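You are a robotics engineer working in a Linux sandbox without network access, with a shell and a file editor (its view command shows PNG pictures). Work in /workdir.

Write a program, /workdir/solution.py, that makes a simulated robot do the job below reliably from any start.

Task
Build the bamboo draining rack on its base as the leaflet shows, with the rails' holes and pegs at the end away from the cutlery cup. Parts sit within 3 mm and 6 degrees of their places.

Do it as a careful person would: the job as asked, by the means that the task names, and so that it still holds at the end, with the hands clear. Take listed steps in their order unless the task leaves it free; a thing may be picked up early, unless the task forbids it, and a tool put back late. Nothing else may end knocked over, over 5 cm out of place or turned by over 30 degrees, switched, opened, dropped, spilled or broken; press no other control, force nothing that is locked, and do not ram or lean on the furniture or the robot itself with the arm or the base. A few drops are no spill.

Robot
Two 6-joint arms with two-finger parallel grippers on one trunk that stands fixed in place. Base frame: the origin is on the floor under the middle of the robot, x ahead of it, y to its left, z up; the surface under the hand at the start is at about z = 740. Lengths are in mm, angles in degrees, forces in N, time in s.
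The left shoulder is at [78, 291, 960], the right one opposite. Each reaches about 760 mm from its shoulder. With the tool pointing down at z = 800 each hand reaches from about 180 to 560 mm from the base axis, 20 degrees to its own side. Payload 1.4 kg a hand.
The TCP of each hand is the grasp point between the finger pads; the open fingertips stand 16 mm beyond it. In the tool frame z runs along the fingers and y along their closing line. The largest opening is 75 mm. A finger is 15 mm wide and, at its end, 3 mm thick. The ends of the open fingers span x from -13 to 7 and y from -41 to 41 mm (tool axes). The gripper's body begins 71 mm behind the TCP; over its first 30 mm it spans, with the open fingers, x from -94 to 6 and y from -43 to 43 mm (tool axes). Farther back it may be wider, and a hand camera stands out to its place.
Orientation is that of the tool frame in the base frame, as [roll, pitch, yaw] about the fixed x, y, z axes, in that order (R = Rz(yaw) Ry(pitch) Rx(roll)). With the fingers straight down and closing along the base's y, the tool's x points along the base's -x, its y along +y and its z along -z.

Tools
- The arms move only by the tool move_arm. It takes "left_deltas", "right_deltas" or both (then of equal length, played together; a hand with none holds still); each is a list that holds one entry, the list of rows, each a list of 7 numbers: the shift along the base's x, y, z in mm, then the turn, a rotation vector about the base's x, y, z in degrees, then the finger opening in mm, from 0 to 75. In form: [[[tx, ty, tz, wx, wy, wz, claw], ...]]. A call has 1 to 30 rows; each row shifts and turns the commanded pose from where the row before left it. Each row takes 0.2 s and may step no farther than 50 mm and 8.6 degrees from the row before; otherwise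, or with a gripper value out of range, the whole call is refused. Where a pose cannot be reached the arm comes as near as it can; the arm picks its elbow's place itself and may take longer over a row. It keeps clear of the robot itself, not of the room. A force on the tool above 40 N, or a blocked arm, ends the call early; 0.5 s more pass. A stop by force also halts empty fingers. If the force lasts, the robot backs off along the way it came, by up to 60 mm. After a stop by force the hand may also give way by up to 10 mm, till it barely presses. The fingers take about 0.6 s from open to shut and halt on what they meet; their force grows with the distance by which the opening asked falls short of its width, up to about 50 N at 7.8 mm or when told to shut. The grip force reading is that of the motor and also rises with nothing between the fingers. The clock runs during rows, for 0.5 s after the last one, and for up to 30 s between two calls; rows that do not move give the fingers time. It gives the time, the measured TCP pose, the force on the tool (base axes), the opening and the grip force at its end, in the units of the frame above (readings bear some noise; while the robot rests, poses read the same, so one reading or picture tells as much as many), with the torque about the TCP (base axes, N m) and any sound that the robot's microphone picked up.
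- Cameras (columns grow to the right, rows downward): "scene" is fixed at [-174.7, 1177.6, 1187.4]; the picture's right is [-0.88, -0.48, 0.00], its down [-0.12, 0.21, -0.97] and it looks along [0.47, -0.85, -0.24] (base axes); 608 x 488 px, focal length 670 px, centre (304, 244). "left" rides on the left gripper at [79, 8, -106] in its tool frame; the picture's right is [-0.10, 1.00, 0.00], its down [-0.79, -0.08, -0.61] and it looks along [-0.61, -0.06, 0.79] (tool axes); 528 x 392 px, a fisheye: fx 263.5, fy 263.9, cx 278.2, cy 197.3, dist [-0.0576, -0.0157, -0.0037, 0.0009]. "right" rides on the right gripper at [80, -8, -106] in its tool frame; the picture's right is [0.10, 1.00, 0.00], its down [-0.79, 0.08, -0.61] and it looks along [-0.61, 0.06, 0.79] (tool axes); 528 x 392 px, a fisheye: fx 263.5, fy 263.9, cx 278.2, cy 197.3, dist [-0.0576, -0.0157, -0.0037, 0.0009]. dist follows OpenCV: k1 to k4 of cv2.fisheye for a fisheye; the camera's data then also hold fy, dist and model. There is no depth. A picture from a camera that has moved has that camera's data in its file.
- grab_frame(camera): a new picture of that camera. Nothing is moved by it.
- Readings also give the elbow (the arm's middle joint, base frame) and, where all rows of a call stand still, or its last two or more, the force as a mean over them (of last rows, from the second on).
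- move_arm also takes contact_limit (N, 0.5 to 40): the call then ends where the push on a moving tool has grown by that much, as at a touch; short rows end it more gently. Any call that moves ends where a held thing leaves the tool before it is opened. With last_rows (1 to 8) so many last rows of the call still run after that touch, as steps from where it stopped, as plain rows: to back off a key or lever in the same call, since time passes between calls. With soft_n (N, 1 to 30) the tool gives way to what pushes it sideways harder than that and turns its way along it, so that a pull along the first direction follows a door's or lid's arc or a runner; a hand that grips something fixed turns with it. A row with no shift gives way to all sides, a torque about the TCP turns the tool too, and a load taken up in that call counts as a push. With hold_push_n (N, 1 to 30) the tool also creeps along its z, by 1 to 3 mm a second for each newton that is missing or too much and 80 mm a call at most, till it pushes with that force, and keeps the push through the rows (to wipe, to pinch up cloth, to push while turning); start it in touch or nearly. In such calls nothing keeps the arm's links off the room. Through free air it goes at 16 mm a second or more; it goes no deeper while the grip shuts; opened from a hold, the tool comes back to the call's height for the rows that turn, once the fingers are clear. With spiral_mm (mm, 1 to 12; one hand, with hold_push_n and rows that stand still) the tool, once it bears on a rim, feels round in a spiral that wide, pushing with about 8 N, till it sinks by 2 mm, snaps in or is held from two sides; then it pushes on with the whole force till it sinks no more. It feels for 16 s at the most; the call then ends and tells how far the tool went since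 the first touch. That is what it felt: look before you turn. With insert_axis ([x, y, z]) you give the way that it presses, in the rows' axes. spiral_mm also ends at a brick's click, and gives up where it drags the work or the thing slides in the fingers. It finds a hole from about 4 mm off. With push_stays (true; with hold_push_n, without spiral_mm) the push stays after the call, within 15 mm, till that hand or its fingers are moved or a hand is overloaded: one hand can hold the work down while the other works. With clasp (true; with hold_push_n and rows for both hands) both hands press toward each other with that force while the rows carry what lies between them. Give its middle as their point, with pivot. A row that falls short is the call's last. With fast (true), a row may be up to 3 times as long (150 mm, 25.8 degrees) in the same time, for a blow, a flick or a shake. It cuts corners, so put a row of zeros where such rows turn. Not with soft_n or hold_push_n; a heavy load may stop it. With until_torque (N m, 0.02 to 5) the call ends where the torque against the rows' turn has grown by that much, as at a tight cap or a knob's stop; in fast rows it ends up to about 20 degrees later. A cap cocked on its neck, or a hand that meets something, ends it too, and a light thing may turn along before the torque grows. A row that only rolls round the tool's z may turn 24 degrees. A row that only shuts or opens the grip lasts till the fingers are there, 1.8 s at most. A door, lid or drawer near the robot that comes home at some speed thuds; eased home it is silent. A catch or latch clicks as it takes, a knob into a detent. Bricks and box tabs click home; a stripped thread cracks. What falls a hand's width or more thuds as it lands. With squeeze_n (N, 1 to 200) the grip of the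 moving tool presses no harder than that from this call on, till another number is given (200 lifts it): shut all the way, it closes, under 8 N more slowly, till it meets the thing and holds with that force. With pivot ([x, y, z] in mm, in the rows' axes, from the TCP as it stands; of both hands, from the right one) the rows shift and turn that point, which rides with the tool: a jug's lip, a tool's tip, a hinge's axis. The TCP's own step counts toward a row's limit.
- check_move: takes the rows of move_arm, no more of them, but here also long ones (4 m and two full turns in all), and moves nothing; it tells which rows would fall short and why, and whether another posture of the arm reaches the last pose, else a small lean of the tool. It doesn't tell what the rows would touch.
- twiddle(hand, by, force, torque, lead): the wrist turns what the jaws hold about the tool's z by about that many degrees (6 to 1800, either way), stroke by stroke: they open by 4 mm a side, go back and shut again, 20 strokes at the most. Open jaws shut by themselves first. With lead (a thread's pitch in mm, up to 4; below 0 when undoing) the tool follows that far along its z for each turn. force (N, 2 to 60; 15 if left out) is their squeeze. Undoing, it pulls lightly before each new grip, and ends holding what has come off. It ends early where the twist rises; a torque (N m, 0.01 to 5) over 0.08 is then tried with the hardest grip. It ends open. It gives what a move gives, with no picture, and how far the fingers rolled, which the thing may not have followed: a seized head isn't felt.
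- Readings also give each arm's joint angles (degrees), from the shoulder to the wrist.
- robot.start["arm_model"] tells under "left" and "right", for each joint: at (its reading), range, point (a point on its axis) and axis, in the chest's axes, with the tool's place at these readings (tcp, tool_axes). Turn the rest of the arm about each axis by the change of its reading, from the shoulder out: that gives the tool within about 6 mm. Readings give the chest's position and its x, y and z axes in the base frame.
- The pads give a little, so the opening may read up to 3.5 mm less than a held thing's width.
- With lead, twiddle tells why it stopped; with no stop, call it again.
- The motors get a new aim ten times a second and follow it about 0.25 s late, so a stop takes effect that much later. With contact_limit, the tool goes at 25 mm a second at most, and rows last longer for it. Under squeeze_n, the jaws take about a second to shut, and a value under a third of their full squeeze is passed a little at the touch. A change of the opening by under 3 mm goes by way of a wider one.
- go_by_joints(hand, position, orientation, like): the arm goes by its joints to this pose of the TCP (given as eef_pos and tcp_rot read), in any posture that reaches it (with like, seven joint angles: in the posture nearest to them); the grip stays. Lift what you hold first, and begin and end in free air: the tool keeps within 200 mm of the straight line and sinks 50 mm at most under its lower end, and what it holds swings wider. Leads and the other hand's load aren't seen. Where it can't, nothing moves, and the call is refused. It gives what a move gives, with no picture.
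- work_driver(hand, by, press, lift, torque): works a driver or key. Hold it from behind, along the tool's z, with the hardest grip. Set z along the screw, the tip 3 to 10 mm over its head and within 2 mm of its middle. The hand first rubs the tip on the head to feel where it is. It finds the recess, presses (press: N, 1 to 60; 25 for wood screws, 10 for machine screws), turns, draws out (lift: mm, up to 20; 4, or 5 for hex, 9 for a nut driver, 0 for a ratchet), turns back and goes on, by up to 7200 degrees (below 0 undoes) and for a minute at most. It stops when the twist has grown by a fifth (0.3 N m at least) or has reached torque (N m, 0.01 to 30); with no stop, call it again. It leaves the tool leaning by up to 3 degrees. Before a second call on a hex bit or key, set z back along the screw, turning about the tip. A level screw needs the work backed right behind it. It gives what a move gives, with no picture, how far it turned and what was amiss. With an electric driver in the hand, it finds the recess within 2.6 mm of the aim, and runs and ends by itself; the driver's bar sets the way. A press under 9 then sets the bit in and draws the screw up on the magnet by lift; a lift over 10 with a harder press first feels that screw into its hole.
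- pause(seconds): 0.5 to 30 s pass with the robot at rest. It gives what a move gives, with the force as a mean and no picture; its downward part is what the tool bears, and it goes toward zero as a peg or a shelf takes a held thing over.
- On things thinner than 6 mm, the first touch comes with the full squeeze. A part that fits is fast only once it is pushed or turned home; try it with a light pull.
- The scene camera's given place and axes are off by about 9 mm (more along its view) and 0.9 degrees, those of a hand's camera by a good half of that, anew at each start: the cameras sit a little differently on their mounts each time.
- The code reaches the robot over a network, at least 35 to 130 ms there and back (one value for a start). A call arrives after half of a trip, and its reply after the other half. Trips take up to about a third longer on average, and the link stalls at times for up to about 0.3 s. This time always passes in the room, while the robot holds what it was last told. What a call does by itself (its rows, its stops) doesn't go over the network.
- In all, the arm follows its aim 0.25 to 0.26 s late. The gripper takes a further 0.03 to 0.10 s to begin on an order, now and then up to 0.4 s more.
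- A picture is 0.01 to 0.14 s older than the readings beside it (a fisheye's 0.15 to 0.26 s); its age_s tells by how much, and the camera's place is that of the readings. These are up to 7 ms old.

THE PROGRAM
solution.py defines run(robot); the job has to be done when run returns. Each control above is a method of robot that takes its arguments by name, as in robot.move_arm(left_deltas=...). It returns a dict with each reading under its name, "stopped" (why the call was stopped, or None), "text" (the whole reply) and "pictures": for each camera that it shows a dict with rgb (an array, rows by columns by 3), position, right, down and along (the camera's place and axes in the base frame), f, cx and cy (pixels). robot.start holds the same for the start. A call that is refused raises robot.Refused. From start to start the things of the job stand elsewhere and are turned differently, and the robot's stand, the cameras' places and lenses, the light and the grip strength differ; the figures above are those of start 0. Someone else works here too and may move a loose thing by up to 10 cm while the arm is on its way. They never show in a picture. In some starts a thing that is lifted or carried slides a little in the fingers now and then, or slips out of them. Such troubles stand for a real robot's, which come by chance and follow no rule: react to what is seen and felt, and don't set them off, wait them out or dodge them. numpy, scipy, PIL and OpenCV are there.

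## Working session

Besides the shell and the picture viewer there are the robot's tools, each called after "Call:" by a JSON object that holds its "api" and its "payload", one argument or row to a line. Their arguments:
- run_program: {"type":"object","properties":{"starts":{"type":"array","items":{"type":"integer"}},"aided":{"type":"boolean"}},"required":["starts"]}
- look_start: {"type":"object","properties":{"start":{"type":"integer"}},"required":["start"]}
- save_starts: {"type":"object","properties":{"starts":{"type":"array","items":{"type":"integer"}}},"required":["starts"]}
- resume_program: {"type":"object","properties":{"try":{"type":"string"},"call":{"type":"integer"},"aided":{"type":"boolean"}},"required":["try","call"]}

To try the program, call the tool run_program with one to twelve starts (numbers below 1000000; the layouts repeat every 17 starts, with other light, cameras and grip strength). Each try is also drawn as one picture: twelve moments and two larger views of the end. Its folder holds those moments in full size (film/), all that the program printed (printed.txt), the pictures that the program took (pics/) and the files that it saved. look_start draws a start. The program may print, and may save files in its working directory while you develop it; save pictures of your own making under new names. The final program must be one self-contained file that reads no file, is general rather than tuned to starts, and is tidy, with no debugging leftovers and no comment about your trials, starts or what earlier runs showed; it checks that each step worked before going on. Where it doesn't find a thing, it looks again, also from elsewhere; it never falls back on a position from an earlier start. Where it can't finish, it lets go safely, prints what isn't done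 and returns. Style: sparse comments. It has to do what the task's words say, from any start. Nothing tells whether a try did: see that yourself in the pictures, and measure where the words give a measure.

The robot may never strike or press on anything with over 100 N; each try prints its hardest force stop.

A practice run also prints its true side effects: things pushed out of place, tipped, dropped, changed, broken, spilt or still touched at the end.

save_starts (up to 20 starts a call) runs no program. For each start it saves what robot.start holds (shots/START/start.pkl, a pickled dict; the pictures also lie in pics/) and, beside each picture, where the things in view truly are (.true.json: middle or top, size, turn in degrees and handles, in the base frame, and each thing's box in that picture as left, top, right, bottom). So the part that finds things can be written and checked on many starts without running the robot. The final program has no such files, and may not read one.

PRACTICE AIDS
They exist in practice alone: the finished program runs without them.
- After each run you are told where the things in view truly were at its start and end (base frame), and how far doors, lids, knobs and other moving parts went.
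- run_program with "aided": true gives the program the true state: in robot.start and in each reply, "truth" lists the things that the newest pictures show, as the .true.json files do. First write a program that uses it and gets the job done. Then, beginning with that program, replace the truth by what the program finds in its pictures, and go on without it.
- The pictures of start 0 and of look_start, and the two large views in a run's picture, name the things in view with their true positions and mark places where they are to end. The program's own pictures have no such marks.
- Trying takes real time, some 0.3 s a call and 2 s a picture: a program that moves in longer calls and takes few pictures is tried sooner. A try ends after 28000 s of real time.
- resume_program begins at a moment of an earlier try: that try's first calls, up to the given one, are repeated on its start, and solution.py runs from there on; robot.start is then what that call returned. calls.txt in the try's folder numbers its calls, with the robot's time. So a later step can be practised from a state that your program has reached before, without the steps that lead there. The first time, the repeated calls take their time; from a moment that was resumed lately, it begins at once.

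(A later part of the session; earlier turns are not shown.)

```bash
cd /workdir && sed -n 1420,1720p solution.py
```

```text
            at = part.T @ twin @ grasp.T
            if at[2, 2] < -0.2 and abs(at[2, 1]) < 0.8 and strain(arm, arm.solve(at)) < np.inf:
                qs = [arm.solve(T) for T in (at, hover(at, part), raised(at, rise))]
                choices.append((max(strain(arm, q) for q in qs) + 4 + 4 * at[2, 2] + grasp.cost / 2, twin, qs))
        for cost, twin, qs in sorted(choices, key=lambda c: c[0]):
            if cost >= (best.cost if best else np.inf):
                break
            low, high = (arm.bodies(q, grasp.opening) for q in qs[:2])
            fingers = low[:2] + gripper(low[2].T, grasp.width)[:2]
            room = gap(fingers + high[:2], obstacles, gap(low[2:4] + low[5:] + high[2:4], obstacles + ground, 17) - 5)
            if room > (3 if part.place else 1.5) and gap(fingers, ground, 1) > 0.8:
                best = cheapest([best, Hold(arm, grasp, part, part.T @ twin, cost + 36 / room - 3)])
        return best

    def put(self, arm, grasp, place, *but):
        seated = Body(place.kind, SHAPES[place.kind], self.seat(place))
        seated.place = place
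        return self.hold(arm, grasp, seated, place.rise, *but)

    def meeting(self, giver, taker):
        """Holds of both arms on the part in the air, or None."""
        part, best = giver.part, (np.inf, None)
        for twin in TWINS[part.kind][::6 if part.kind == "peg" else 1]:
            tools = [giver.grasp.T, twin @ taker.grasp.T]
            hands = [gripper(T, h.grasp.opening) + gripper(T, h.grasp.width)[:2] + gripper(T @ BACK, h.grasp.opening)
                     for T, h in zip(tools, (giver, taker))]
            if gap(hands[0], hands[1], 9) < 8:
                continue
            choices = []
            for spot, R in itertools.product(MEETING_SPOTS, ATTITUDES):
                T = giver.arm.stand() @ pose(spot, R) @ inv(tools[0])
                qs = [taker.arm.solve(T @ tools[1])]
                if strain(taker.arm, qs[0]) < 3:
                    qs += [taker.arm.solve(T @ tools[1] @ BACK)]
                    qs += [giver.arm.solve(T @ tools[0] @ B) for B in (np.eye(4), BACK)]
                    arms = [taker.arm] * 2 + [giver.arm] * 2
                    choices.append((max(map(strain, arms, qs)) + 0.02 * (spot[2] - 860), T, list(zip(arms, qs))))
            for cost, T, postures in sorted(choices, key=lambda c: c[0])[:60]:
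                if cost >= best[0]:
                    break
                bodies = [arm.bodies(q, OPEN) for arm, q in postures]
                if (gap([Body("load", part.shape, T)], self.obstacles(giver.arm, part), 25) >= 25
                        and all(self.clearance(arm, q, self.obstacles(arm, part), 25) >= 25 for arm, q in postures)
                        and gap(bodies[0][2:] + bodies[1][2:], bodies[2][2:], 25) >= 25):
                    best = cost, [Hold(h.arm, h.grasp, part, U, cost) for h, U in ((giver, T), (taker, T @ twin))]
        return best[1]

    def plan(self, parts, place):
        """The cost, the place, and the holds that take one of the parts there, through any meetings."""
        picks, puts, best = [], [], (HOPELESS, None)
        for grasp, arm in itertools.product(self.grasps[place.kind], self.arms):
            if grasp.cost >= best[0]:
                break
            put = self.put(arm, grasp, place, *parts)
            pick = cheapest(self.hold(arm, grasp, part, 35) for part in parts if put or best[0] > MEETING_COST)
            picks, puts = picks + [pick] * bool(pick), puts + [put] * bool(put)
            cost = pick.cost + put.cost + 2 * (arm is not self.busy) if pick and put else np.inf
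            if cost < best[0]:
                best = cost, [pick, put]
        pairs = sorted(itertools.product(picks, puts), key=lambda pair: pair[0].cost + pair[1].cost)
        relays = [[pick, put] for pick, put in pairs if pick.arm is not put.arm]
        regrasps = [(pick, put) for pick, put in pairs if pick.arm is put.arm][:6]
        relays += [[pick, Hold(self.other(put.arm), grasp, pick.part, None, grasp.cost), put]
                   for pick, put in regrasps for grasp in self.grasps[place.kind][::7]]
        for relay in relays:
            cost, holds = sum(hold.cost for hold in relay) + MEETING_COST * (len(relay) - 1), []
            for giver, taker in zip(relay, relay[1:]):
                both = cost < best[0] and self.meeting(giver, taker)
                cost, holds = (cost, holds + both) if both else (np.inf, holds)
            if cost < best[0]:
                best = cost, [relay[0], *holds, relay[-1]]
        return best[0], place, best[1]

    def choose(self, parts, places):
        """The plan to carry out next; two parts are shared between two places at the least cost."""
        if len(parts) == len(places) == 2:
            ways = [[self.plan([part], place) for part, place in zip(order, places)] for order in (parts, parts[::-1])]
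            plans = min(ways, key=lambda way: way[0][0] + way[1][0])
        else:
            plans = [self.plan(parts, place) for place in places]
        return min(plans, key=lambda plan: plan[0])


# ---------------------------------------------------------------- picking and fitting

SPOTS = plane(-4, 4, -4, 4, 0, 0.25)


def bell(P, width):
    return np.exp(-0.5 * (P * P).sum(-1) / width ** 2)


class Builder(Planner):
    def pick(self, hold):
        arm, part, grasp = hold.arm, hold.part, hold.grasp
        part.T = hold.T
        self.use(arm)
        self.travel(arm, hover(part.T @ grasp.T, part), grasp.opening)
        found_twice = any(old.kind == part.kind and np.linalg.norm(offset(old.T, part.T)[:3]) < 4 for old in self.lost)
        if not self.confirm(part, [self.look(arm)], 3, 0.18 if found_twice else 0.33):
            self.lose(part)
        if part not in self.parts or np.linalg.norm(offset(part.T, hold.T)) > 14:
            raise Trouble("the %s isn't where it was" % part.kind)
        above = shifted(hover(part.T @ grasp.T, part), -8 * upward(part.T @ grasp.T))
        arm.reach(above, part.T @ grasp.T)
        self.confirm(part, [self.look(arm)], 1)
        if arm.miss(part.T @ grasp.T) > grasp.leeway:
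            arm.reach(part.T @ grasp.T, close=grasp.leeway)
        if arm.miss(part.T @ grasp.T) > 2.5 * grasp.leeway:
            raise Trouble("the %s hand doesn't get round the %s" % (arm.hand, part.kind))
        self.seize(hold)
        arm.reach(raised(arm.tcp(), 35))

    def seize(self, hold):
        arm, part, grasp = hold.arm, hold.part, hold.grasp
        slip = offset(inv(arm.tcp()) @ part.T @ grasp.T, np.eye(4)) * (1, 0, 1, 0, 1, 0)
        arm.grasp, arm.grip = grasp, nudged(np.eye(4), slip) @ inv(grasp.T)
        arm.play([], 0, 2)
        if not arm.holds():
            arm.play([], grasp.opening, 2)
            raise Trouble("the %s hand missed the %s" % (arm.hand, part.kind))
        arm.held = part

    def release(self, arm):
        part, arm.held = arm.held, None
        part.T = arm.tcp() @ arm.grip
        arm.play([arm.joints()] * 2)
        arm.play([], arm.grasp.opening, 2)

    def hand_over(self, giver, taker):
        part, arm = giver.part, taker.arm
        self.travel(giver.arm, giver.T @ inv(giver.arm.grip))
        view = self.look(giver.arm)
        twin = inv(giver.T) @ taker.T
        part.T, giver.arm.grip = part.T @ twin, giver.arm.grip @ twin
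        self.travel(arm, part.T @ taker.grasp.T @ BACK, taker.grasp.opening)
        for size, back in ((3, -30), (1.5, 0)):
            self.confirm(part, [self.look(arm), view], size)
            arm.reach(part.T @ taker.grasp.T @ pose((0, 0, back)), part.T @ taker.grasp.T)
        self.seize(taker)
        self.release(giver.arm)
        giver.arm.follow(giver.arm.line(giver.arm.tcp() @ BACK), 0.25)
        self.use(arm)

    def insert(self, hold, place):
        """Lower the part into its place; where it lands on a rim, lift it and try the next likeliest spot."""
        arm, part, level = hold.arm, hold.arm.held, place.depth
        twin = min(TWINS[part.kind], key=lambda T: np.linalg.norm(offset(self.seat(place) @ T, hold.T)))
        arm.grip, foot = arm.grip @ inv(twin), (0, 0, part.shape.lo[2])
        odds = bell(SPOTS, 1.2)

        def at(z, aside=np.zeros(3)):
            return raised(shifted(self.seat(place), aside), z) @ inv(arm.grip)

        def left():
            return heights(part.shape, arm.tcp() @ arm.grip, self.seat(place))

        def lift(z, aside):
            now = left().mean()
            first = raised(arm.tcp(), z - now) if z > now else at(0.85 * now + 0.15 * z, aside)
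            arm.reach(first, at(z, aside), speed=0.15)

        def sight():
            views = [self.look(each) for each in watchers]
            self.find_grip(arm, views)
            for under in self.supports(place):
                self.confirm(under, views, 1)

        self.travel(arm, at(place.rise))
        watchers = self.post_watch(arm)
        sight()
        for attempt in range(14):
            aside = SPOTS.reshape(-1, 3)[ndimage.gaussian_filter(odds, 2).argmax()]
            lift(level + 6, aside)
            if attempt % 3 == 2:
                sight()
            arm.follow(arm.line(at(level + 4, aside), at(level - 8, aside)), 0.05)
            landed = (apply(arm.tcp() @ arm.grip, foot) - apply(self.seat(place), foot)) * (1, 1, 0)
            if left().max() < level - 2.5:
                arm.follow(arm.line(at(-8, landed / 2)), 0.08 + level / 500)
            else:
                arm.trim(shifted(arm.tcp(), aside - landed))
                odds = odds * (1 - 0.85 * bell(SPOTS - landed, 0.7))
            self.base.doubt = self.base.doubt + spread(0.7, 0.7, 0, 0, 0, 0.2)
            if np.abs(left()).max() < (3.5 if place.depth < 50 else 5):
                break
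            level = min(left().max(), place.depth) if left().max() > 0 else place.depth
        else:
            part.refusals += 1
            lift(place.rise, aside)
            raise Trouble("the %s doesn't go in" % place.name)
        self.release(arm)
        arm.follow(arm.line(hover(arm.tcp(), part)), 0.25)
        views = [self.look(each) for each in watchers]
        self.lose(part)
        if not self.examine(place, views):
            raise Trouble("the %s wasn't seen to sit home" % place.name)

    def set_down(self, arm):
        """Put the held part on a free spot of the board."""
        part, grasp = arm.held, Grasp(inv(arm.grip), arm.grasp.width, arm.grasp.opening)
        others, holds = [b for b in self.obstacles(arm, part) if b.kind not in ("table", "board")], []
        for x, y, rest, flip, yaw in itertools.product((-128, -60, 10), range(-300, 301, 75), RESTS[part.kind],
                                                       FLIPS[:2], range(0, 360, 45)):
            R = rz(yaw) @ rest @ flip
            half = np.abs(R) @ part.shape.half
            there = Body(part.kind, part.shape, pose((x, y, BOARD + half[2] + 4), R))
            if x - half[0] > -170 and abs(y) + half[1] < 370 and gap([there], others, 20) == 20:
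                holds.append(self.hold(arm, grasp, there, 35, part))
        hold = cheapest(holds)
        if not hold:
            raise Trouble("there is no room to put the %s down" % part.kind)
        self.use(arm)
        self.travel(arm, raised(hold.T @ grasp.T, 30))
        arm.follow(arm.line(raised(hold.T @ grasp.T, -6)), 0.1)
        self.release(arm)
        arm.follow(arm.line(hover(arm.tcp(), part)), 0.25)

    def step(self):
        """Fit one more part."""
        first, *later = self.open_places()
        places = [first] + [place for place in later if place.kind == first.kind != "peg"]
        for arm, part in [(arm, arm.held) for arm in self.arms if arm.held]:
            for place in (place for place in places if place.kind == part.kind and part.refusals < 2):
                put = self.put(arm, Grasp(inv(arm.grip), arm.grasp.width, arm.grasp.opening), place, part)
                if put:
                    self.use(arm)
                    return self.insert(put, place)
            self.set_down(arm)
            self.lose(part)
            self.take_stock(self.inspect(*part.T[:2, 3], 0))
        parts = [part for part in self.parts if part.kind == first.kind and not part.place]
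        on_base = [part for part in parts if (np.abs(part.T[:2, 3]) < self.base.shape.half[:2]).all()]
        for some in filter(None, (on_base, parts)):
            _, place, holds = self.choose(some, places)
            if holds:
                break
        else:
            raise Trouble("no %s %s" % (first.kind, "can be grasped" if parts else "was found"))
        self.pick(holds[0])
        for giver, taker in zip(holds[1::2], holds[2::2]):
            self.hand_over(giver, taker)
        return self.insert(holds[-1], place)

    def withdraw(self):
        for arm in self.arms:
            if arm.held and not arm.holds():
                part, arm.held = arm.held, None
                if part is not self.other(arm).held:
                    part.T = arm.tcp() @ arm.grip
                    self.lose(part)
        for arm in self.arms:
            if arm.tcp()[2, 3] < 900:
                arm.reach(raised(arm.tcp(), 30))

    def recover(self, turn):
        """Look about where the trouble was, and everywhere if a part stays missing."""
        x, y = self.busy.tcp()[:2, 3]
        self.withdraw()
        self.base.doubt = self.base.doubt + spread(3, 3, 0, 0, 0, 1)
        views = self.inspect(x, y, turn / 2)
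        self.take_stock(views)
        if any(map(self.missing, SHAPES)):
            self.take_stock(views + self.survey(turn))

    def build(self):
        self.find_rack()
        for attempt in range(14):
            try:
                if attempt:
                    self.recover(45 * np.sin(2.4 * attempt))
                else:
                    views = self.survey()
                    self.find_leaflet(views)
                    self.take_stock(views)
                while self.open_places():
                    self.step()
                    if not self.open_places():
                        self.take_stock(self.visit(self.busy, [(0, -30, -30), (0, 30, 30)], 330))
                return
            except self.setbacks as trouble:
                print(trouble)

    def leave(self):
        """Put down what is still held, and take the hands away."""
        for arm in self.arms * 3:
            try:
                self.withdraw()
                if arm.held:
                    self.set_down(arm)
                self.park(arm)
            except self.setbacks as trouble:
                print(trouble)


def run(robot):
    builder = Builder(robot)
    builder.build()
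    builder.leave()
    left = ", ".join(place.name for place in builder.open_places())
    print("not fitted: " + left if left else "the rack is built")
```

Call:
{"api": "run_program", "payload": {
  "starts": [411,412,413,414,415,416,331,348,421,31415,271828,999983]
}}

```text
start 411: the program ran to its end; ended at 578 s after 302 calls; force stops 0; side effects: none; picture: runs/030_start411/film.png
truly, at the start (base frame, mm): bamboo end piece middle [297.0, -116.0, 774.0], turned -74.0 degrees; drilled bamboo rail middle [404.0, 275.0, 768.0], turned 0.0 degrees; brown peg middle [469.0, -140.0, 794.0], turned 90.0 degrees; brown peg middle [524.0, -140.0, 794.0], turned 90.0 degrees; brown peg middle [469.0, -190.0, 794.0], turned 90.0 degrees; bamboo end piece middle [497.0, -346.0, 746.0], turned -163.0 degrees; drilled bamboo rail middle [366.0, 348.0, 768.0], turned 171.0 degrees; brown peg middle [524.0, -190.0, 794.0], turned 90.0 degrees; brown peg middle [469.0, -240.0, 794.0], turned 90.0 degrees; brown peg middle [524.0, -240.0, 794.0], turned 90.0 degrees; cutlery cup middle [314.0, -260.0, 794.0], turned -90.0 degrees; cup divider middle [389.0, -260.0, 804.0], turned -90.0 degrees; rack base middle [424.0, 65.0, 760.0], turned -90.0 degrees; white parts board middle [404.0, 65.0, 755.0], turned -90.0 degrees; rack leaflet middle [701.0, -6.0, 873.0], turned -84.0 degrees
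truly, at the end (base frame, mm): bamboo end piece middle [425.0, -60.0, 778.0], turned 180.0 degrees; drilled bamboo rail middle [384.0, 65.0, 797.0], turned -90.0 degrees; brown peg middle [468.0, 155.0, 837.0], turned 120.0 degrees; brown peg middle [467.0, 65.0, 837.0], turned 134.0 degrees; brown peg middle [468.0, 110.0, 837.0], turned 105.0 degrees; bamboo end piece middle [425.0, 190.0, 778.0], turned 180.0 degrees; drilled bamboo rail middle [467.0, 65.0, 797.0], turned -90.0 degrees; brown peg middle [384.0, 110.0, 837.0], turned 135.0 degrees; brown peg middle [384.0, 155.0, 837.0], turned 135.0 degrees; brown peg middle [384.0, 65.0, 837.0], turned 150.0 degrees; cutlery cup middle [425.0, -4.0, 798.0], turned -90.0 degrees; cup divider middle [425.0, -4.0, 812.0], turned -180.0 degrees; rack base middle [425.0, 65.0, 760.0], turned -90.0 degrees; white parts board middle [404.0, 65.0, 755.0], turned -90.0 degrees
the rack is built

start 412: the program ran to its end; ended at 525 s after 274 calls; force stops 0; side effects: none; picture: runs/030_start412/film.png
truly, at the start (base frame, mm): bamboo end piece middle [339.0, -35.0, 774.0], turned 180.0 degrees; drilled bamboo rail middle [404.0, 375.0, 768.0], turned 0.0 degrees; brown peg middle [469.0, -40.0, 794.0], turned 90.0 degrees; brown peg middle [524.0, -40.0, 794.0], turned 90.0 degrees; brown peg middle [469.0, -90.0, 794.0], turned 90.0 degrees; bamboo end piece middle [268.0, 233.0, 774.0], turned -82.0 degrees; drilled bamboo rail middle [455.0, 456.0, 768.0], turned 168.0 degrees; brown peg middle [524.0, -90.0, 794.0], turned 90.0 degrees; brown peg middle [469.0, -140.0, 794.0], turned 90.0 degrees; brown peg middle [524.0, -140.0, 794.0], turned 90.0 degrees; cutlery cup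 middle [314.0, -160.0, 794.0], turned -90.0 degrees; cup divider middle [389.0, -160.0, 804.0], turned -90.0 degrees; rack base middle [424.0, 165.0, 760.0], turned -90.0 degrees; white parts board middle [404.0, 165.0, 755.0], turned -90.0 degrees; rack leaflet middle [704.0, 130.0, 873.0], turned -84.0 degrees
truly, at the end (base frame, mm): bamboo end piece middle [425.0, 290.0, 778.0], turned -180.0 degrees; drilled bamboo rail middle [383.0, 164.0, 797.0], turned -90.0 degrees; brown peg middle [467.0, 255.0, 837.0], turned 135.0 degrees; brown peg middle [468.0, 210.0, 837.0], turned 120.0 degrees; brown peg middle [467.0, 165.0, 837.0], turned 135.0 degrees; bamboo end piece middle [425.0, 40.0, 778.0], turned 0.0 degrees; drilled bamboo rail middle [467.0, 165.0, 797.0], turned -90.0 degrees; brown peg middle [384.0, 254.0, 837.0], turned 120.0 degrees; brown peg middle [383.0, 209.0, 837.0], turned 135.0 degrees; brown peg middle [383.0, 164.0, 837.0], turned 121.0 degrees; cutlery cup middle [424.0, 96.0, 798.0], turned -90.0 degrees; cup divider middle [425.0, 96.0, 812.0], turned 0.0 degrees; rack base middle [425.0, 165.0, 760.0], turned -90.0 degrees; white parts board middle [404.0, 165.0, 755.0], turned -90.0 degrees
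the rack is built

start 413: the program ran to its end; ended at 538 s after 272 calls; force stops 0; side effects: none; picture: runs/030_start413/film.png
truly, at the start (base frame, mm): bamboo end piece middle [446.0, -221.0, 774.0], turned 5.0 degrees; drilled bamboo rail middle [354.0, 325.0, 768.0], turned 0.0 degrees; brown peg middle [419.0, -90.0, 794.0], turned 90.0 degrees; brown peg middle [474.0, -90.0, 794.0], turned 90.0 degrees; brown peg middle [419.0, -140.0, 794.0], turned 90.0 degrees; bamboo end piece middle [289.0, -140.0, 774.0], turned 180.0 degrees; drilled bamboo rail middle [385.0, 406.0, 768.0], turned 171.0 degrees; brown peg middle [474.0, -140.0, 794.0], turned 90.0 degrees; brown peg middle [419.0, -190.0, 794.0], turned 90.0 degrees; brown peg middle [474.0, -190.0, 794.0], turned 90.0 degrees; cutlery cup middle [264.0, -210.0, 794.0], turned -90.0 degrees; cup divider middle [339.0, -210.0, 804.0], turned -90.0 degrees; rack base middle [374.0, 115.0, 760.0], turned -90.0 degrees; white parts board middle [354.0, 115.0, 755.0], turned -90.0 degrees; rack leaflet middle [663.0, 112.0, 873.0], turned -80.0 degrees
truly, at the end (base frame, mm): bamboo end piece middle [375.0, 240.0, 778.0], turned 0.0 degrees; drilled bamboo rail middle [333.0, 114.0, 797.0], turned -90.0 degrees; brown peg middle [417.0, 205.0, 837.0], turned 120.0 degrees; brown peg middle [417.0, 159.0, 837.0], turned 135.0 degrees; brown peg middle [417.0, 115.0, 837.0], turned 135.0 degrees; bamboo end piece middle [375.0, -10.0, 778.0], turned 180.0 degrees; drilled bamboo rail middle [417.0, 115.0, 797.0], turned -90.0 degrees; brown peg middle [333.0, 204.0, 837.0], turned 120.0 degrees; brown peg middle [333.0, 159.0, 837.0], turned 135.0 degrees;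 brown peg middle [333.0, 114.0, 837.0], turned 150.0 degrees; cutlery cup middle [375.0, 46.0, 798.0], turned -90.0 degrees; cup divider middle [375.0, 46.0, 812.0], turned 180.0 degrees; rack base middle [374.0, 115.0, 760.0], turned -90.0 degrees; white parts board middle [354.0, 115.0, 755.0], turned -90.0 degrees
the rack is built

start 414: the program ran to its end; ended at 577 s after 288 calls; force stops 0; side effects: none; picture: runs/030_start414/film.png
truly, at the start (base frame, mm): bamboo end piece middle [301.0, -178.0, 774.0], turned 99.0 degrees; drilled bamboo rail middle [404.0, 175.0, 768.0], turned 0.0 degrees; brown peg middle [469.0, -240.0, 794.0], turned 90.0 degrees; brown peg middle [524.0, -240.0, 794.0], turned 90.0 degrees; brown peg middle [469.0, -290.0, 794.0], turned 90.0 degrees; bamboo end piece middle [432.0, -281.0, 774.0], turned -86.0 degrees; drilled bamboo rail middle [418.0, 270.0, 768.0], turned -176.0 degrees; brown peg middle [524.0, -290.0, 794.0], turned 90.0 degrees; brown peg middle [469.0, -340.0, 794.0], turned 90.0 degrees; brown peg middle [524.0, -340.0, 794.0], turned 90.0 degrees; cutlery cup middle [314.0, -360.0, 794.0], turned -90.0 degrees; cup divider middle [389.0, -360.0, 804.0], turned -90.0 degrees; rack base middle [424.0, -35.0, 760.0], turned -90.0 degrees; white parts board middle [404.0, -35.0, 755.0], turned -90.0 degrees
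truly, at the end (base frame, mm): bamboo end piece middle [425.0, -159.0, 778.0], turned 0.0 degrees; drilled bamboo rail middle [467.0, -35.0, 797.0], turned -90.0 degrees; brown peg middle [383.0, 10.0, 837.0], turned 90.0 degrees; brown peg middle [384.0, 55.0, 837.0], turned 119.0 degrees; brown peg middle [467.0, 10.0, 837.0], turned 105.0 degrees; bamboo end piece middle [425.0, 91.0, 778.0], turned 0.0 degrees; drilled bamboo rail middle [383.0, -35.0, 797.0], turned -90.0 degrees; brown peg middle [467.0, 55.0, 837.0], turned 135.0 degrees; brown peg middle [383.0, -35.0, 837.0], turned 105.0 degrees; brown peg middle [467.0, -35.0, 837.0], turned 105.0 degrees; cutlery cup middle [425.0, -103.0, 798.0], turned 90.0 degrees; cup divider middle [425.0, -103.0, 812.0], turned 0.0 degrees; red napkin middle [612.0, 480.0, 755.0], its own corners [[661.0, 518.0, 741.0], [715.0, 466.0, 741.0], [564.0, 381.0, 746.0], [530.0, 582.0, 741.0]], 35% lying open; white parts board middle [404.0, -35.0, 755.0], turned -90.0 degrees; rack base middle [424.0, -35.0, 760.0], turned -90.0 degrees
the rack is built

start 415: the program ran to its end; ended at 588 s after 301 calls; force stops 0; side effects: none; picture: runs/030_start415/film.png
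truly, at the start (base frame, mm): bamboo end piece middle [539.0, -307.0, 746.0], turned 95.0 degrees; drilled bamboo rail middle [354.0, 275.0, 768.0], turned 0.0 degrees; brown peg middle [419.0, -140.0, 794.0], turned 90.0 degrees; brown peg middle [474.0, -140.0, 794.0], turned 90.0 degrees; brown peg middle [419.0, -190.0, 794.0], turned 90.0 degrees; bamboo end piece middle [274.0, -150.0, 774.0], turned 13.0 degrees; drilled bamboo rail middle [321.0, 427.0, 768.0], turned 56.0 degrees; brown peg middle [474.0, -190.0, 794.0], turned 90.0 degrees; brown peg middle [419.0, -240.0, 794.0], turned 90.0 degrees; brown peg middle [474.0, -240.0, 794.0], turned 90.0 degrees; cutlery cup middle [244.0, -267.0, 794.0], turned -169.0 degrees; cup divider middle [339.0, -260.0, 804.0], turned -90.0 degrees; rack base middle [374.0, 65.0, 760.0], turned -90.0 degrees; white parts board middle [354.0, 65.0, 755.0], turned -90.0 degrees; rack leaflet middle [637.0, 33.0, 873.0], turned -91.0 degrees
truly, at the end (base frame, mm): bamboo end piece middle [375.0, 190.0, 778.0], turned 0.0 degrees; drilled bamboo rail middle [417.0, 65.0, 797.0], turned -90.0 degrees; brown peg middle [417.0, 155.0, 837.0], turned 120.0 degrees; brown peg middle [417.0, 110.0, 837.0], turned 120.0 degrees; brown peg middle [418.0, 65.0, 837.0], turned 119.0 degrees; bamboo end piece middle [375.0, -59.0, 778.0], turned 0.0 degrees; drilled bamboo rail middle [333.0, 65.0, 797.0], turned -90.0 degrees; brown peg middle [333.0, 110.0, 837.0], turned 150.0 degrees; brown peg middle [333.0, 155.0, 837.0], turned 135.0 degrees; brown peg middle [333.0, 65.0, 837.0], turned 165.0 degrees; cutlery cup middle [374.0, -2.0, 798.0], turned 90.0 degrees; cup divider middle [374.0, -2.0, 812.0], turned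 -180.0 degrees; red napkin middle [562.0, 580.0, 755.0], its own corners [[611.0, 619.0, 741.0], [665.0, 566.0, 741.0], [514.0, 481.0, 746.0], [480.0, 682.0, 741.0]], 35% lying open; rack base middle [374.0, 65.0, 760.0], turned -90.0 degrees; white parts board middle [354.0, 65.0, 755.0], turned -90.0 degrees
the left end piece wasn't seen to sit home
the rack is built

start 416: the program ran to its end; ended at 568 s after 288 calls; force stops 0; side effects: none; picture: runs/030_start416/film.png
truly, at the start (base frame, mm): bamboo end piece middle [639.0, -299.0, 770.0], turned 154.0 degrees; drilled bamboo rail middle [454.0, 275.0, 768.0], turned 0.0 degrees; brown peg middle [519.0, -140.0, 794.0], turned 90.0 degrees; brown peg middle [574.0, -140.0, 794.0], turned 90.0 degrees; brown peg middle [519.0, -190.0, 794.0], turned 90.0 degrees; bamboo end piece middle [331.0, -103.0, 774.0], turned 86.0 degrees; drilled bamboo rail middle [454.0, 350.0, 768.0], turned 0.0 degrees; brown peg middle [574.0, -190.0, 794.0], turned 90.0 degrees; brown peg middle [519.0, -240.0, 794.0], turned 90.0 degrees; brown peg middle [574.0, -240.0, 794.0], turned 90.0 degrees; cutlery cup middle [326.0, -268.0, 794.0], turned 129.0 degrees; cup divider middle [439.0, -260.0, 804.0], turned -90.0 degrees; white parts board middle [454.0, 65.0, 755.0], turned -90.0 degrees; rack base middle [474.0, 65.0, 760.0], turned -90.0 degrees
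truly, at the end (base frame, mm): bamboo end piece middle [475.0, 191.0, 778.0], turned -180.0 degrees; drilled bamboo rail middle [517.0, 66.0, 797.0], turned -90.0 degrees; brown peg middle [518.0, 156.0, 837.0], turned 90.0 degrees; brown peg middle [518.0, 111.0, 837.0], turned 120.0 degrees; brown peg middle [434.0, 156.0, 837.0], turned 135.0 degrees; bamboo end piece middle [475.0, -59.0, 778.0], turned 0.0 degrees; drilled bamboo rail middle [433.0, 65.0, 797.0], turned -90.0 degrees; brown peg middle [518.0, 66.0, 837.0], turned 135.0 degrees; brown peg middle [433.0, 110.0, 837.0], turned 135.0 degrees; brown peg middle [434.0, 66.0, 837.0], turned 150.0 degrees; cutlery cup middle [475.0, -3.0, 798.0], turned 90.0 degrees; cup divider middle [476.0, -3.0, 812.0], turned 180.0 degrees; rack base middle [475.0, 65.0, 760.0], turned -90.0 degrees
the rack is built

start 331: the program ran to its end; ended at 587 s after 307 calls; force stops 0; side effects: none; picture: runs/030_start331/film.png
truly, at the start (base frame, mm): bamboo end piece middle [639.0, -299.0, 770.0], turned 154.0 degrees; drilled bamboo rail middle [454.0, 275.0, 768.0], turned 0.0 degrees; brown peg middle [519.0, -140.0, 794.0], turned 90.0 degrees; brown peg middle [574.0, -140.0, 794.0], turned 90.0 degrees; brown peg middle [519.0, -190.0, 794.0], turned 90.0 degrees; bamboo end piece middle [331.0, -103.0, 774.0], turned 86.0 degrees; drilled bamboo rail middle [454.0, 350.0, 768.0], turned 0.0 degrees; brown peg middle [574.0, -190.0, 794.0], turned 90.0 degrees; brown peg middle [519.0, -240.0, 794.0], turned 90.0 degrees; brown peg middle [574.0, -240.0, 794.0], turned 90.0 degrees; cutlery cup middle [326.0, -268.0, 794.0], turned 129.0 degrees; cup divider middle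 [439.0, -260.0, 804.0], turned -90.0 degrees; rack base middle [474.0, 65.0, 760.0], turned -90.0 degrees; white parts board middle [454.0, 65.0, 755.0], turned -90.0 degrees
truly, at the end (base frame, mm): bamboo end piece middle [475.0, 191.0, 778.0], turned 180.0 degrees; drilled bamboo rail middle [517.0, 65.0, 797.0], turned -90.0 degrees; brown peg middle [517.0, 155.0, 837.0], turned 90.0 degrees; brown peg middle [517.0, 111.0, 837.0], turned 121.0 degrees; brown peg middle [433.0, 156.0, 837.0], turned 135.0 degrees; bamboo end piece middle [474.0, -59.0, 778.0], turned 0.0 degrees; drilled bamboo rail middle [432.0, 66.0, 797.0], turned -90.0 degrees; brown peg middle [517.0, 65.0, 837.0], turned 135.0 degrees; brown peg middle [432.0, 111.0, 837.0], turned 120.0 degrees; brown peg middle [432.0, 66.0, 837.0], turned 150.0 degrees; cutlery cup middle [475.0, -2.0, 798.0], turned 90.0 degrees; cup divider middle [475.0, -2.0, 812.0], turned -180.0 degrees; rack base middle [475.0, 65.0, 760.0], turned -90.0 degrees
the rack is built

start 348: the program ran to its end; ended at 583 s after 309 calls; force stops 0; side effects: none; picture: runs/030_start348/film.png
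truly, at the start (base frame, mm): bamboo end piece middle [639.0, -299.0, 770.0], turned 154.0 degrees; drilled bamboo rail middle [454.0, 275.0, 768.0], turned 0.0 degrees; brown peg middle [519.0, -140.0, 794.0], turned 90.0 degrees; brown peg middle [574.0, -140.0, 794.0], turned 90.0 degrees; brown peg middle [519.0, -190.0, 794.0], turned 90.0 degrees; bamboo end piece middle [331.0, -103.0, 774.0], turned 86.0 degrees; drilled bamboo rail middle [454.0, 350.0, 768.0], turned 0.0 degrees; brown peg middle [574.0, -190.0, 794.0], turned 90.0 degrees; brown peg middle [519.0, -240.0, 794.0], turned 90.0 degrees; brown peg middle [574.0, -240.0, 794.0], turned 90.0 degrees; cutlery cup middle [326.0, -268.0, 794.0], turned 129.0 degrees; cup divider middle [439.0, -260.0, 804.0], turned -90.0 degrees; rack base middle [474.0, 65.0, 760.0], turned -90.0 degrees; white parts board middle [454.0, 65.0, 755.0], turned -90.0 degrees
truly, at the end (base frame, mm): bamboo end piece middle [475.0, 191.0, 778.0], turned 180.0 degrees; drilled bamboo rail middle [518.0, 66.0, 797.0], turned -90.0 degrees; brown peg middle [518.0, 156.0, 837.0], turned 90.0 degrees; brown peg middle [518.0, 111.0, 837.0], turned 120.0 degrees; brown peg middle [434.0, 156.0, 837.0], turned 135.0 degrees; bamboo end piece middle [475.0, -59.0, 778.0], turned 0.0 degrees; drilled bamboo rail middle [433.0, 66.0, 797.0], turned -90.0 degrees; brown peg middle [518.0, 66.0, 837.0], turned 135.0 degrees; brown peg middle [434.0, 111.0, 837.0], turned 135.0 degrees; brown peg middle [433.0, 66.0, 837.0], turned 150.0 degrees; cutlery cup middle [475.0, -3.0, 798.0], turned 90.0 degrees; cup divider middle [476.0, -3.0, 812.0], turned 180.0 degrees; rack base middle [475.0, 65.0, 760.0], turned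 -90.0 degrees
the rack is built

start 421: the program ran to its end; ended at 651 s after 336 calls; force stops 0; side effects: none; picture: runs/030_start421/film.png
truly, at the start (base frame, mm): bamboo end piece middle [278.0, -131.0, 774.0], turned 71.0 degrees; drilled bamboo rail middle [413.0, 233.0, 768.0], turned 163.0 degrees; brown peg middle [469.0, -190.0, 794.0], turned 90.0 degrees; brown peg middle [524.0, -190.0, 794.0], turned 90.0 degrees; brown peg middle [469.0, -240.0, 794.0], turned 90.0 degrees; bamboo end piece middle [621.0, -297.0, 762.0], turned -71.0 degrees; drilled bamboo rail middle [412.0, 359.0, 768.0], turned -6.0 degrees; brown peg middle [524.0, -240.0, 794.0], turned 90.0 degrees; brown peg middle [469.0, -290.0, 794.0], turned 90.0 degrees; brown peg middle [524.0, -290.0, 794.0], turned 90.0 degrees; cutlery cup middle [314.0, -310.0, 794.0], turned -90.0 degrees; cup divider middle [389.0, -310.0, 804.0], turned -90.0 degrees; rack base middle [424.0, 15.0, 760.0], turned -90.0 degrees; white parts board middle [404.0, 15.0, 755.0], turned -90.0 degrees; rack leaflet middle [683.0, 48.0, 873.0], turned -91.0 degrees
truly, at the end (base frame, mm): bamboo end piece middle [425.0, -109.0, 778.0], turned 0.0 degrees; drilled bamboo rail middle [466.0, 16.0, 797.0], turned -90.0 degrees; brown peg middle [466.0, 16.0, 837.0], turned 135.0 degrees; brown peg middle [467.0, 106.0, 837.0], turned 120.0 degrees; brown peg middle [466.0, 61.0, 837.0], turned 120.0 degrees; bamboo end piece middle [425.0, 141.0, 778.0], turned 0.0 degrees; drilled bamboo rail middle [383.0, 15.0, 797.0], turned -90.0 degrees; brown peg middle [383.0, 15.0, 837.0], turned 90.0 degrees; brown peg middle [383.0, 106.0, 837.0], turned 135.0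 degrees; brown peg middle [383.0, 61.0, 837.0], turned 165.0 degrees; cutlery cup middle [424.0, -53.0, 798.0], turned 90.0 degrees; cup divider middle [423.0, -53.0, 812.0], turned 0.0 degrees; red napkin middle [612.0, 530.0, 755.0], its own corners [[661.0, 569.0, 741.0], [715.0, 516.0, 741.0], [564.0, 431.0, 746.0], [530.0, 632.0, 741.0]], 35% lying open
the left end piece doesn't go in
the right arm was stopped: out of reach
the rack is built

start 31415: the program ran to its end; ended at 534 s after 282 calls; force stops 0; side effects: none; picture: runs/030_start31415/film.png
truly, at the start (base frame, mm): bamboo end piece middle [389.0, -185.0, 774.0], turned 180.0 degrees; drilled bamboo rail middle [454.0, 225.0, 768.0], turned 0.0 degrees; brown peg middle [519.0, -190.0, 794.0], turned 90.0 degrees; brown peg middle [574.0, -190.0, 794.0], turned 90.0 degrees; brown peg middle [519.0, -240.0, 794.0], turned 90.0 degrees; bamboo end piece middle [290.0, -174.0, 762.0], turned -87.0 degrees; drilled bamboo rail middle [421.0, 294.0, 768.0], turned 14.0 degrees; brown peg middle [574.0, -240.0, 794.0], turned 90.0 degrees; brown peg middle [519.0, -290.0, 794.0], turned 90.0 degrees; brown peg middle [574.0, -290.0, 794.0], turned 90.0 degrees; cutlery cup middle [364.0, -310.0, 794.0], turned -90.0 degrees; cup divider middle [439.0, -310.0, 804.0], turned -90.0 degrees; rack base middle [474.0, 15.0, 760.0], turned -90.0 degrees; white parts board middle [454.0, 15.0, 755.0], turned -90.0 degrees
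truly, at the end (base frame, mm): bamboo end piece middle [475.0, -110.0, 778.0], turned -180.0 degrees; drilled bamboo rail middle [433.0, 15.0, 797.0], turned -90.0 degrees; brown peg middle [517.0, 105.0, 837.0], turned 120.0 degrees; brown peg middle [517.0, 60.0, 837.0], turned 105.0 degrees; brown peg middle [433.0, 60.0, 837.0], turned 135.0 degrees; bamboo end piece middle [475.0, 140.0, 778.0], turned 0.0 degrees; drilled bamboo rail middle [517.0, 15.0, 797.0], turned -90.0 degrees; brown peg middle [433.0, 105.0, 837.0], turned 135.0 degrees; brown peg middle [517.0, 15.0, 837.0], turned 135.0 degrees; brown peg middle [433.0, 14.0, 837.0], turned 150.0 degrees; cutlery cup middle [474.0, -53.0, 798.0], turned -90.0 degrees; cup divider middle [475.0, -53.0, 812.0], turned 0.0 degrees
the rack is built

start 271828: the program ran to its end; ended at 585 s after 294 calls; force stops 0; side effects: none; picture: runs/030_start271828/film.png
truly, at the start (base frame, mm): bamboo end piece middle [526.0, -334.0, 762.0], turned -11.0 degrees; drilled bamboo rail middle [404.0, 275.0, 768.0], turned 0.0 degrees; brown peg middle [469.0, -140.0, 794.0], turned 90.0 degrees; brown peg middle [524.0, -140.0, 794.0], turned 90.0 degrees; brown peg middle [469.0, -190.0, 794.0], turned 90.0 degrees; bamboo end piece middle [302.0, -151.0, 774.0], turned 180.0 degrees; drilled bamboo rail middle [404.0, 350.0, 768.0], turned 0.0 degrees; brown peg middle [524.0, -190.0, 794.0], turned 90.0 degrees; brown peg middle [469.0, -240.0, 794.0], turned 90.0 degrees; brown peg middle [524.0, -240.0, 794.0], turned 90.0 degrees; cutlery cup middle [314.0, -260.0, 794.0], turned -90.0 degrees; cup divider middle [389.0, -260.0, 804.0], turned -90.0 degrees; rack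 base middle [424.0, 65.0, 760.0], turned -90.0 degrees; white parts board middle [404.0, 65.0, 755.0], turned -90.0 degrees; rack leaflet middle [702.0, 17.0, 873.0], turned -98.0 degrees
truly, at the end (base frame, mm): bamboo end piece middle [425.0, -59.0, 778.0], turned 0.0 degrees; drilled bamboo rail middle [467.0, 66.0, 797.0], turned -90.0 degrees; brown peg middle [468.0, 156.0, 837.0], turned 120.0 degrees; brown peg middle [468.0, 66.0, 837.0], turned 135.0 degrees; brown peg middle [468.0, 111.0, 837.0], turned 105.0 degrees; bamboo end piece middle [425.0, 191.0, 778.0], turned 0.0 degrees; drilled bamboo rail middle [383.0, 66.0, 797.0], turned -90.0 degrees; brown peg middle [384.0, 111.0, 837.0], turned 135.0 degrees; brown peg middle [384.0, 156.0, 837.0], turned 135.0 degrees; brown peg middle [384.0, 66.0, 837.0], turned 135.0 degrees; cutlery cup middle [424.0, -3.0, 798.0], turned -90.0 degrees; cup divider middle [423.0, -4.0, 812.0], turned 180.0 degrees; rack base middle [425.0, 65.0, 760.0], turned -90.0 degrees; white parts board middle [404.0, 65.0, 755.0], turned -90.0 degrees; red napkin middle [612.0, 580.0, 755.0], its own corners [[661.0, 618.0, 741.0], [715.0, 566.0, 741.0], [564.0, 481.0, 746.0], [530.0, 682.0, 741.0]], 35% lying open
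the cup isn't where it was
the rack is built

start 999983: the program ran to its end; ended at 610 s after 324 calls; force stops 0; side effects: none; picture: runs/030_start999983/film.png
truly, at the start (base frame, mm): bamboo end piece middle [320.0, 18.0, 774.0], turned -120.0 degrees; drilled bamboo rail middle [454.0, 275.0, 768.0], turned 0.0 degrees; brown peg middle [519.0, -140.0, 794.0], turned 90.0 degrees; brown peg middle [574.0, -140.0, 794.0], turned 90.0 degrees; brown peg middle [519.0, -190.0, 794.0], turned 90.0 degrees; bamboo end piece middle [636.0, -289.0, 746.0], turned 98.0 degrees; drilled bamboo rail middle [437.0, 329.0, 768.0], turned 172.0 degrees; brown peg middle [574.0, -190.0, 794.0], turned 90.0 degrees; brown peg middle [519.0, -240.0, 794.0], turned 90.0 degrees; brown peg middle [574.0, -240.0, 794.0], turned 90.0 degrees; cutlery cup middle [364.0, -260.0, 794.0], turned -90.0 degrees; cup divider middle [439.0, -260.0, 804.0], turned -90.0 degrees; rack base middle [474.0, 65.0, 760.0], turned -90.0 degrees; white parts board middle [454.0, 65.0, 755.0], turned -90.0 degrees; rack leaflet middle [731.0, 147.0, 873.0], turned -90.0 degrees
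truly, at the end (base frame, mm): bamboo end piece middle [475.0, -60.0, 778.0], turned -180.0 degrees; drilled bamboo rail middle [433.0, 65.0, 797.0], turned -90.0 degrees; brown peg middle [517.0, 156.0, 837.0], turned 89.0 degrees; brown peg middle [517.0, 111.0, 837.0], turned 120.0 degrees; brown peg middle [433.0, 155.0, 837.0], turned 150.0 degrees; bamboo end piece middle [475.0, 190.0, 778.0], turned 0.0 degrees; drilled bamboo rail middle [517.0, 66.0, 797.0], turned -90.0 degrees; brown peg middle [517.0, 66.0, 837.0], turned 135.0 degrees; brown peg middle [433.0, 110.0, 837.0], turned 135.0 degrees; brown peg middle [433.0, 66.0, 837.0], turned 150.0 degrees; cutlery cup middle [474.0, -3.0, 798.0], turned -90.0 degrees; cup divider middle [474.0, -3.0, 812.0], turned -180.0 degrees; rack base middle [474.0, 65.0, 760.0], turned -90.0 degrees; white parts board middle [454.0, 65.0, 755.0], turned -90.0 degrees
the rack is built
```

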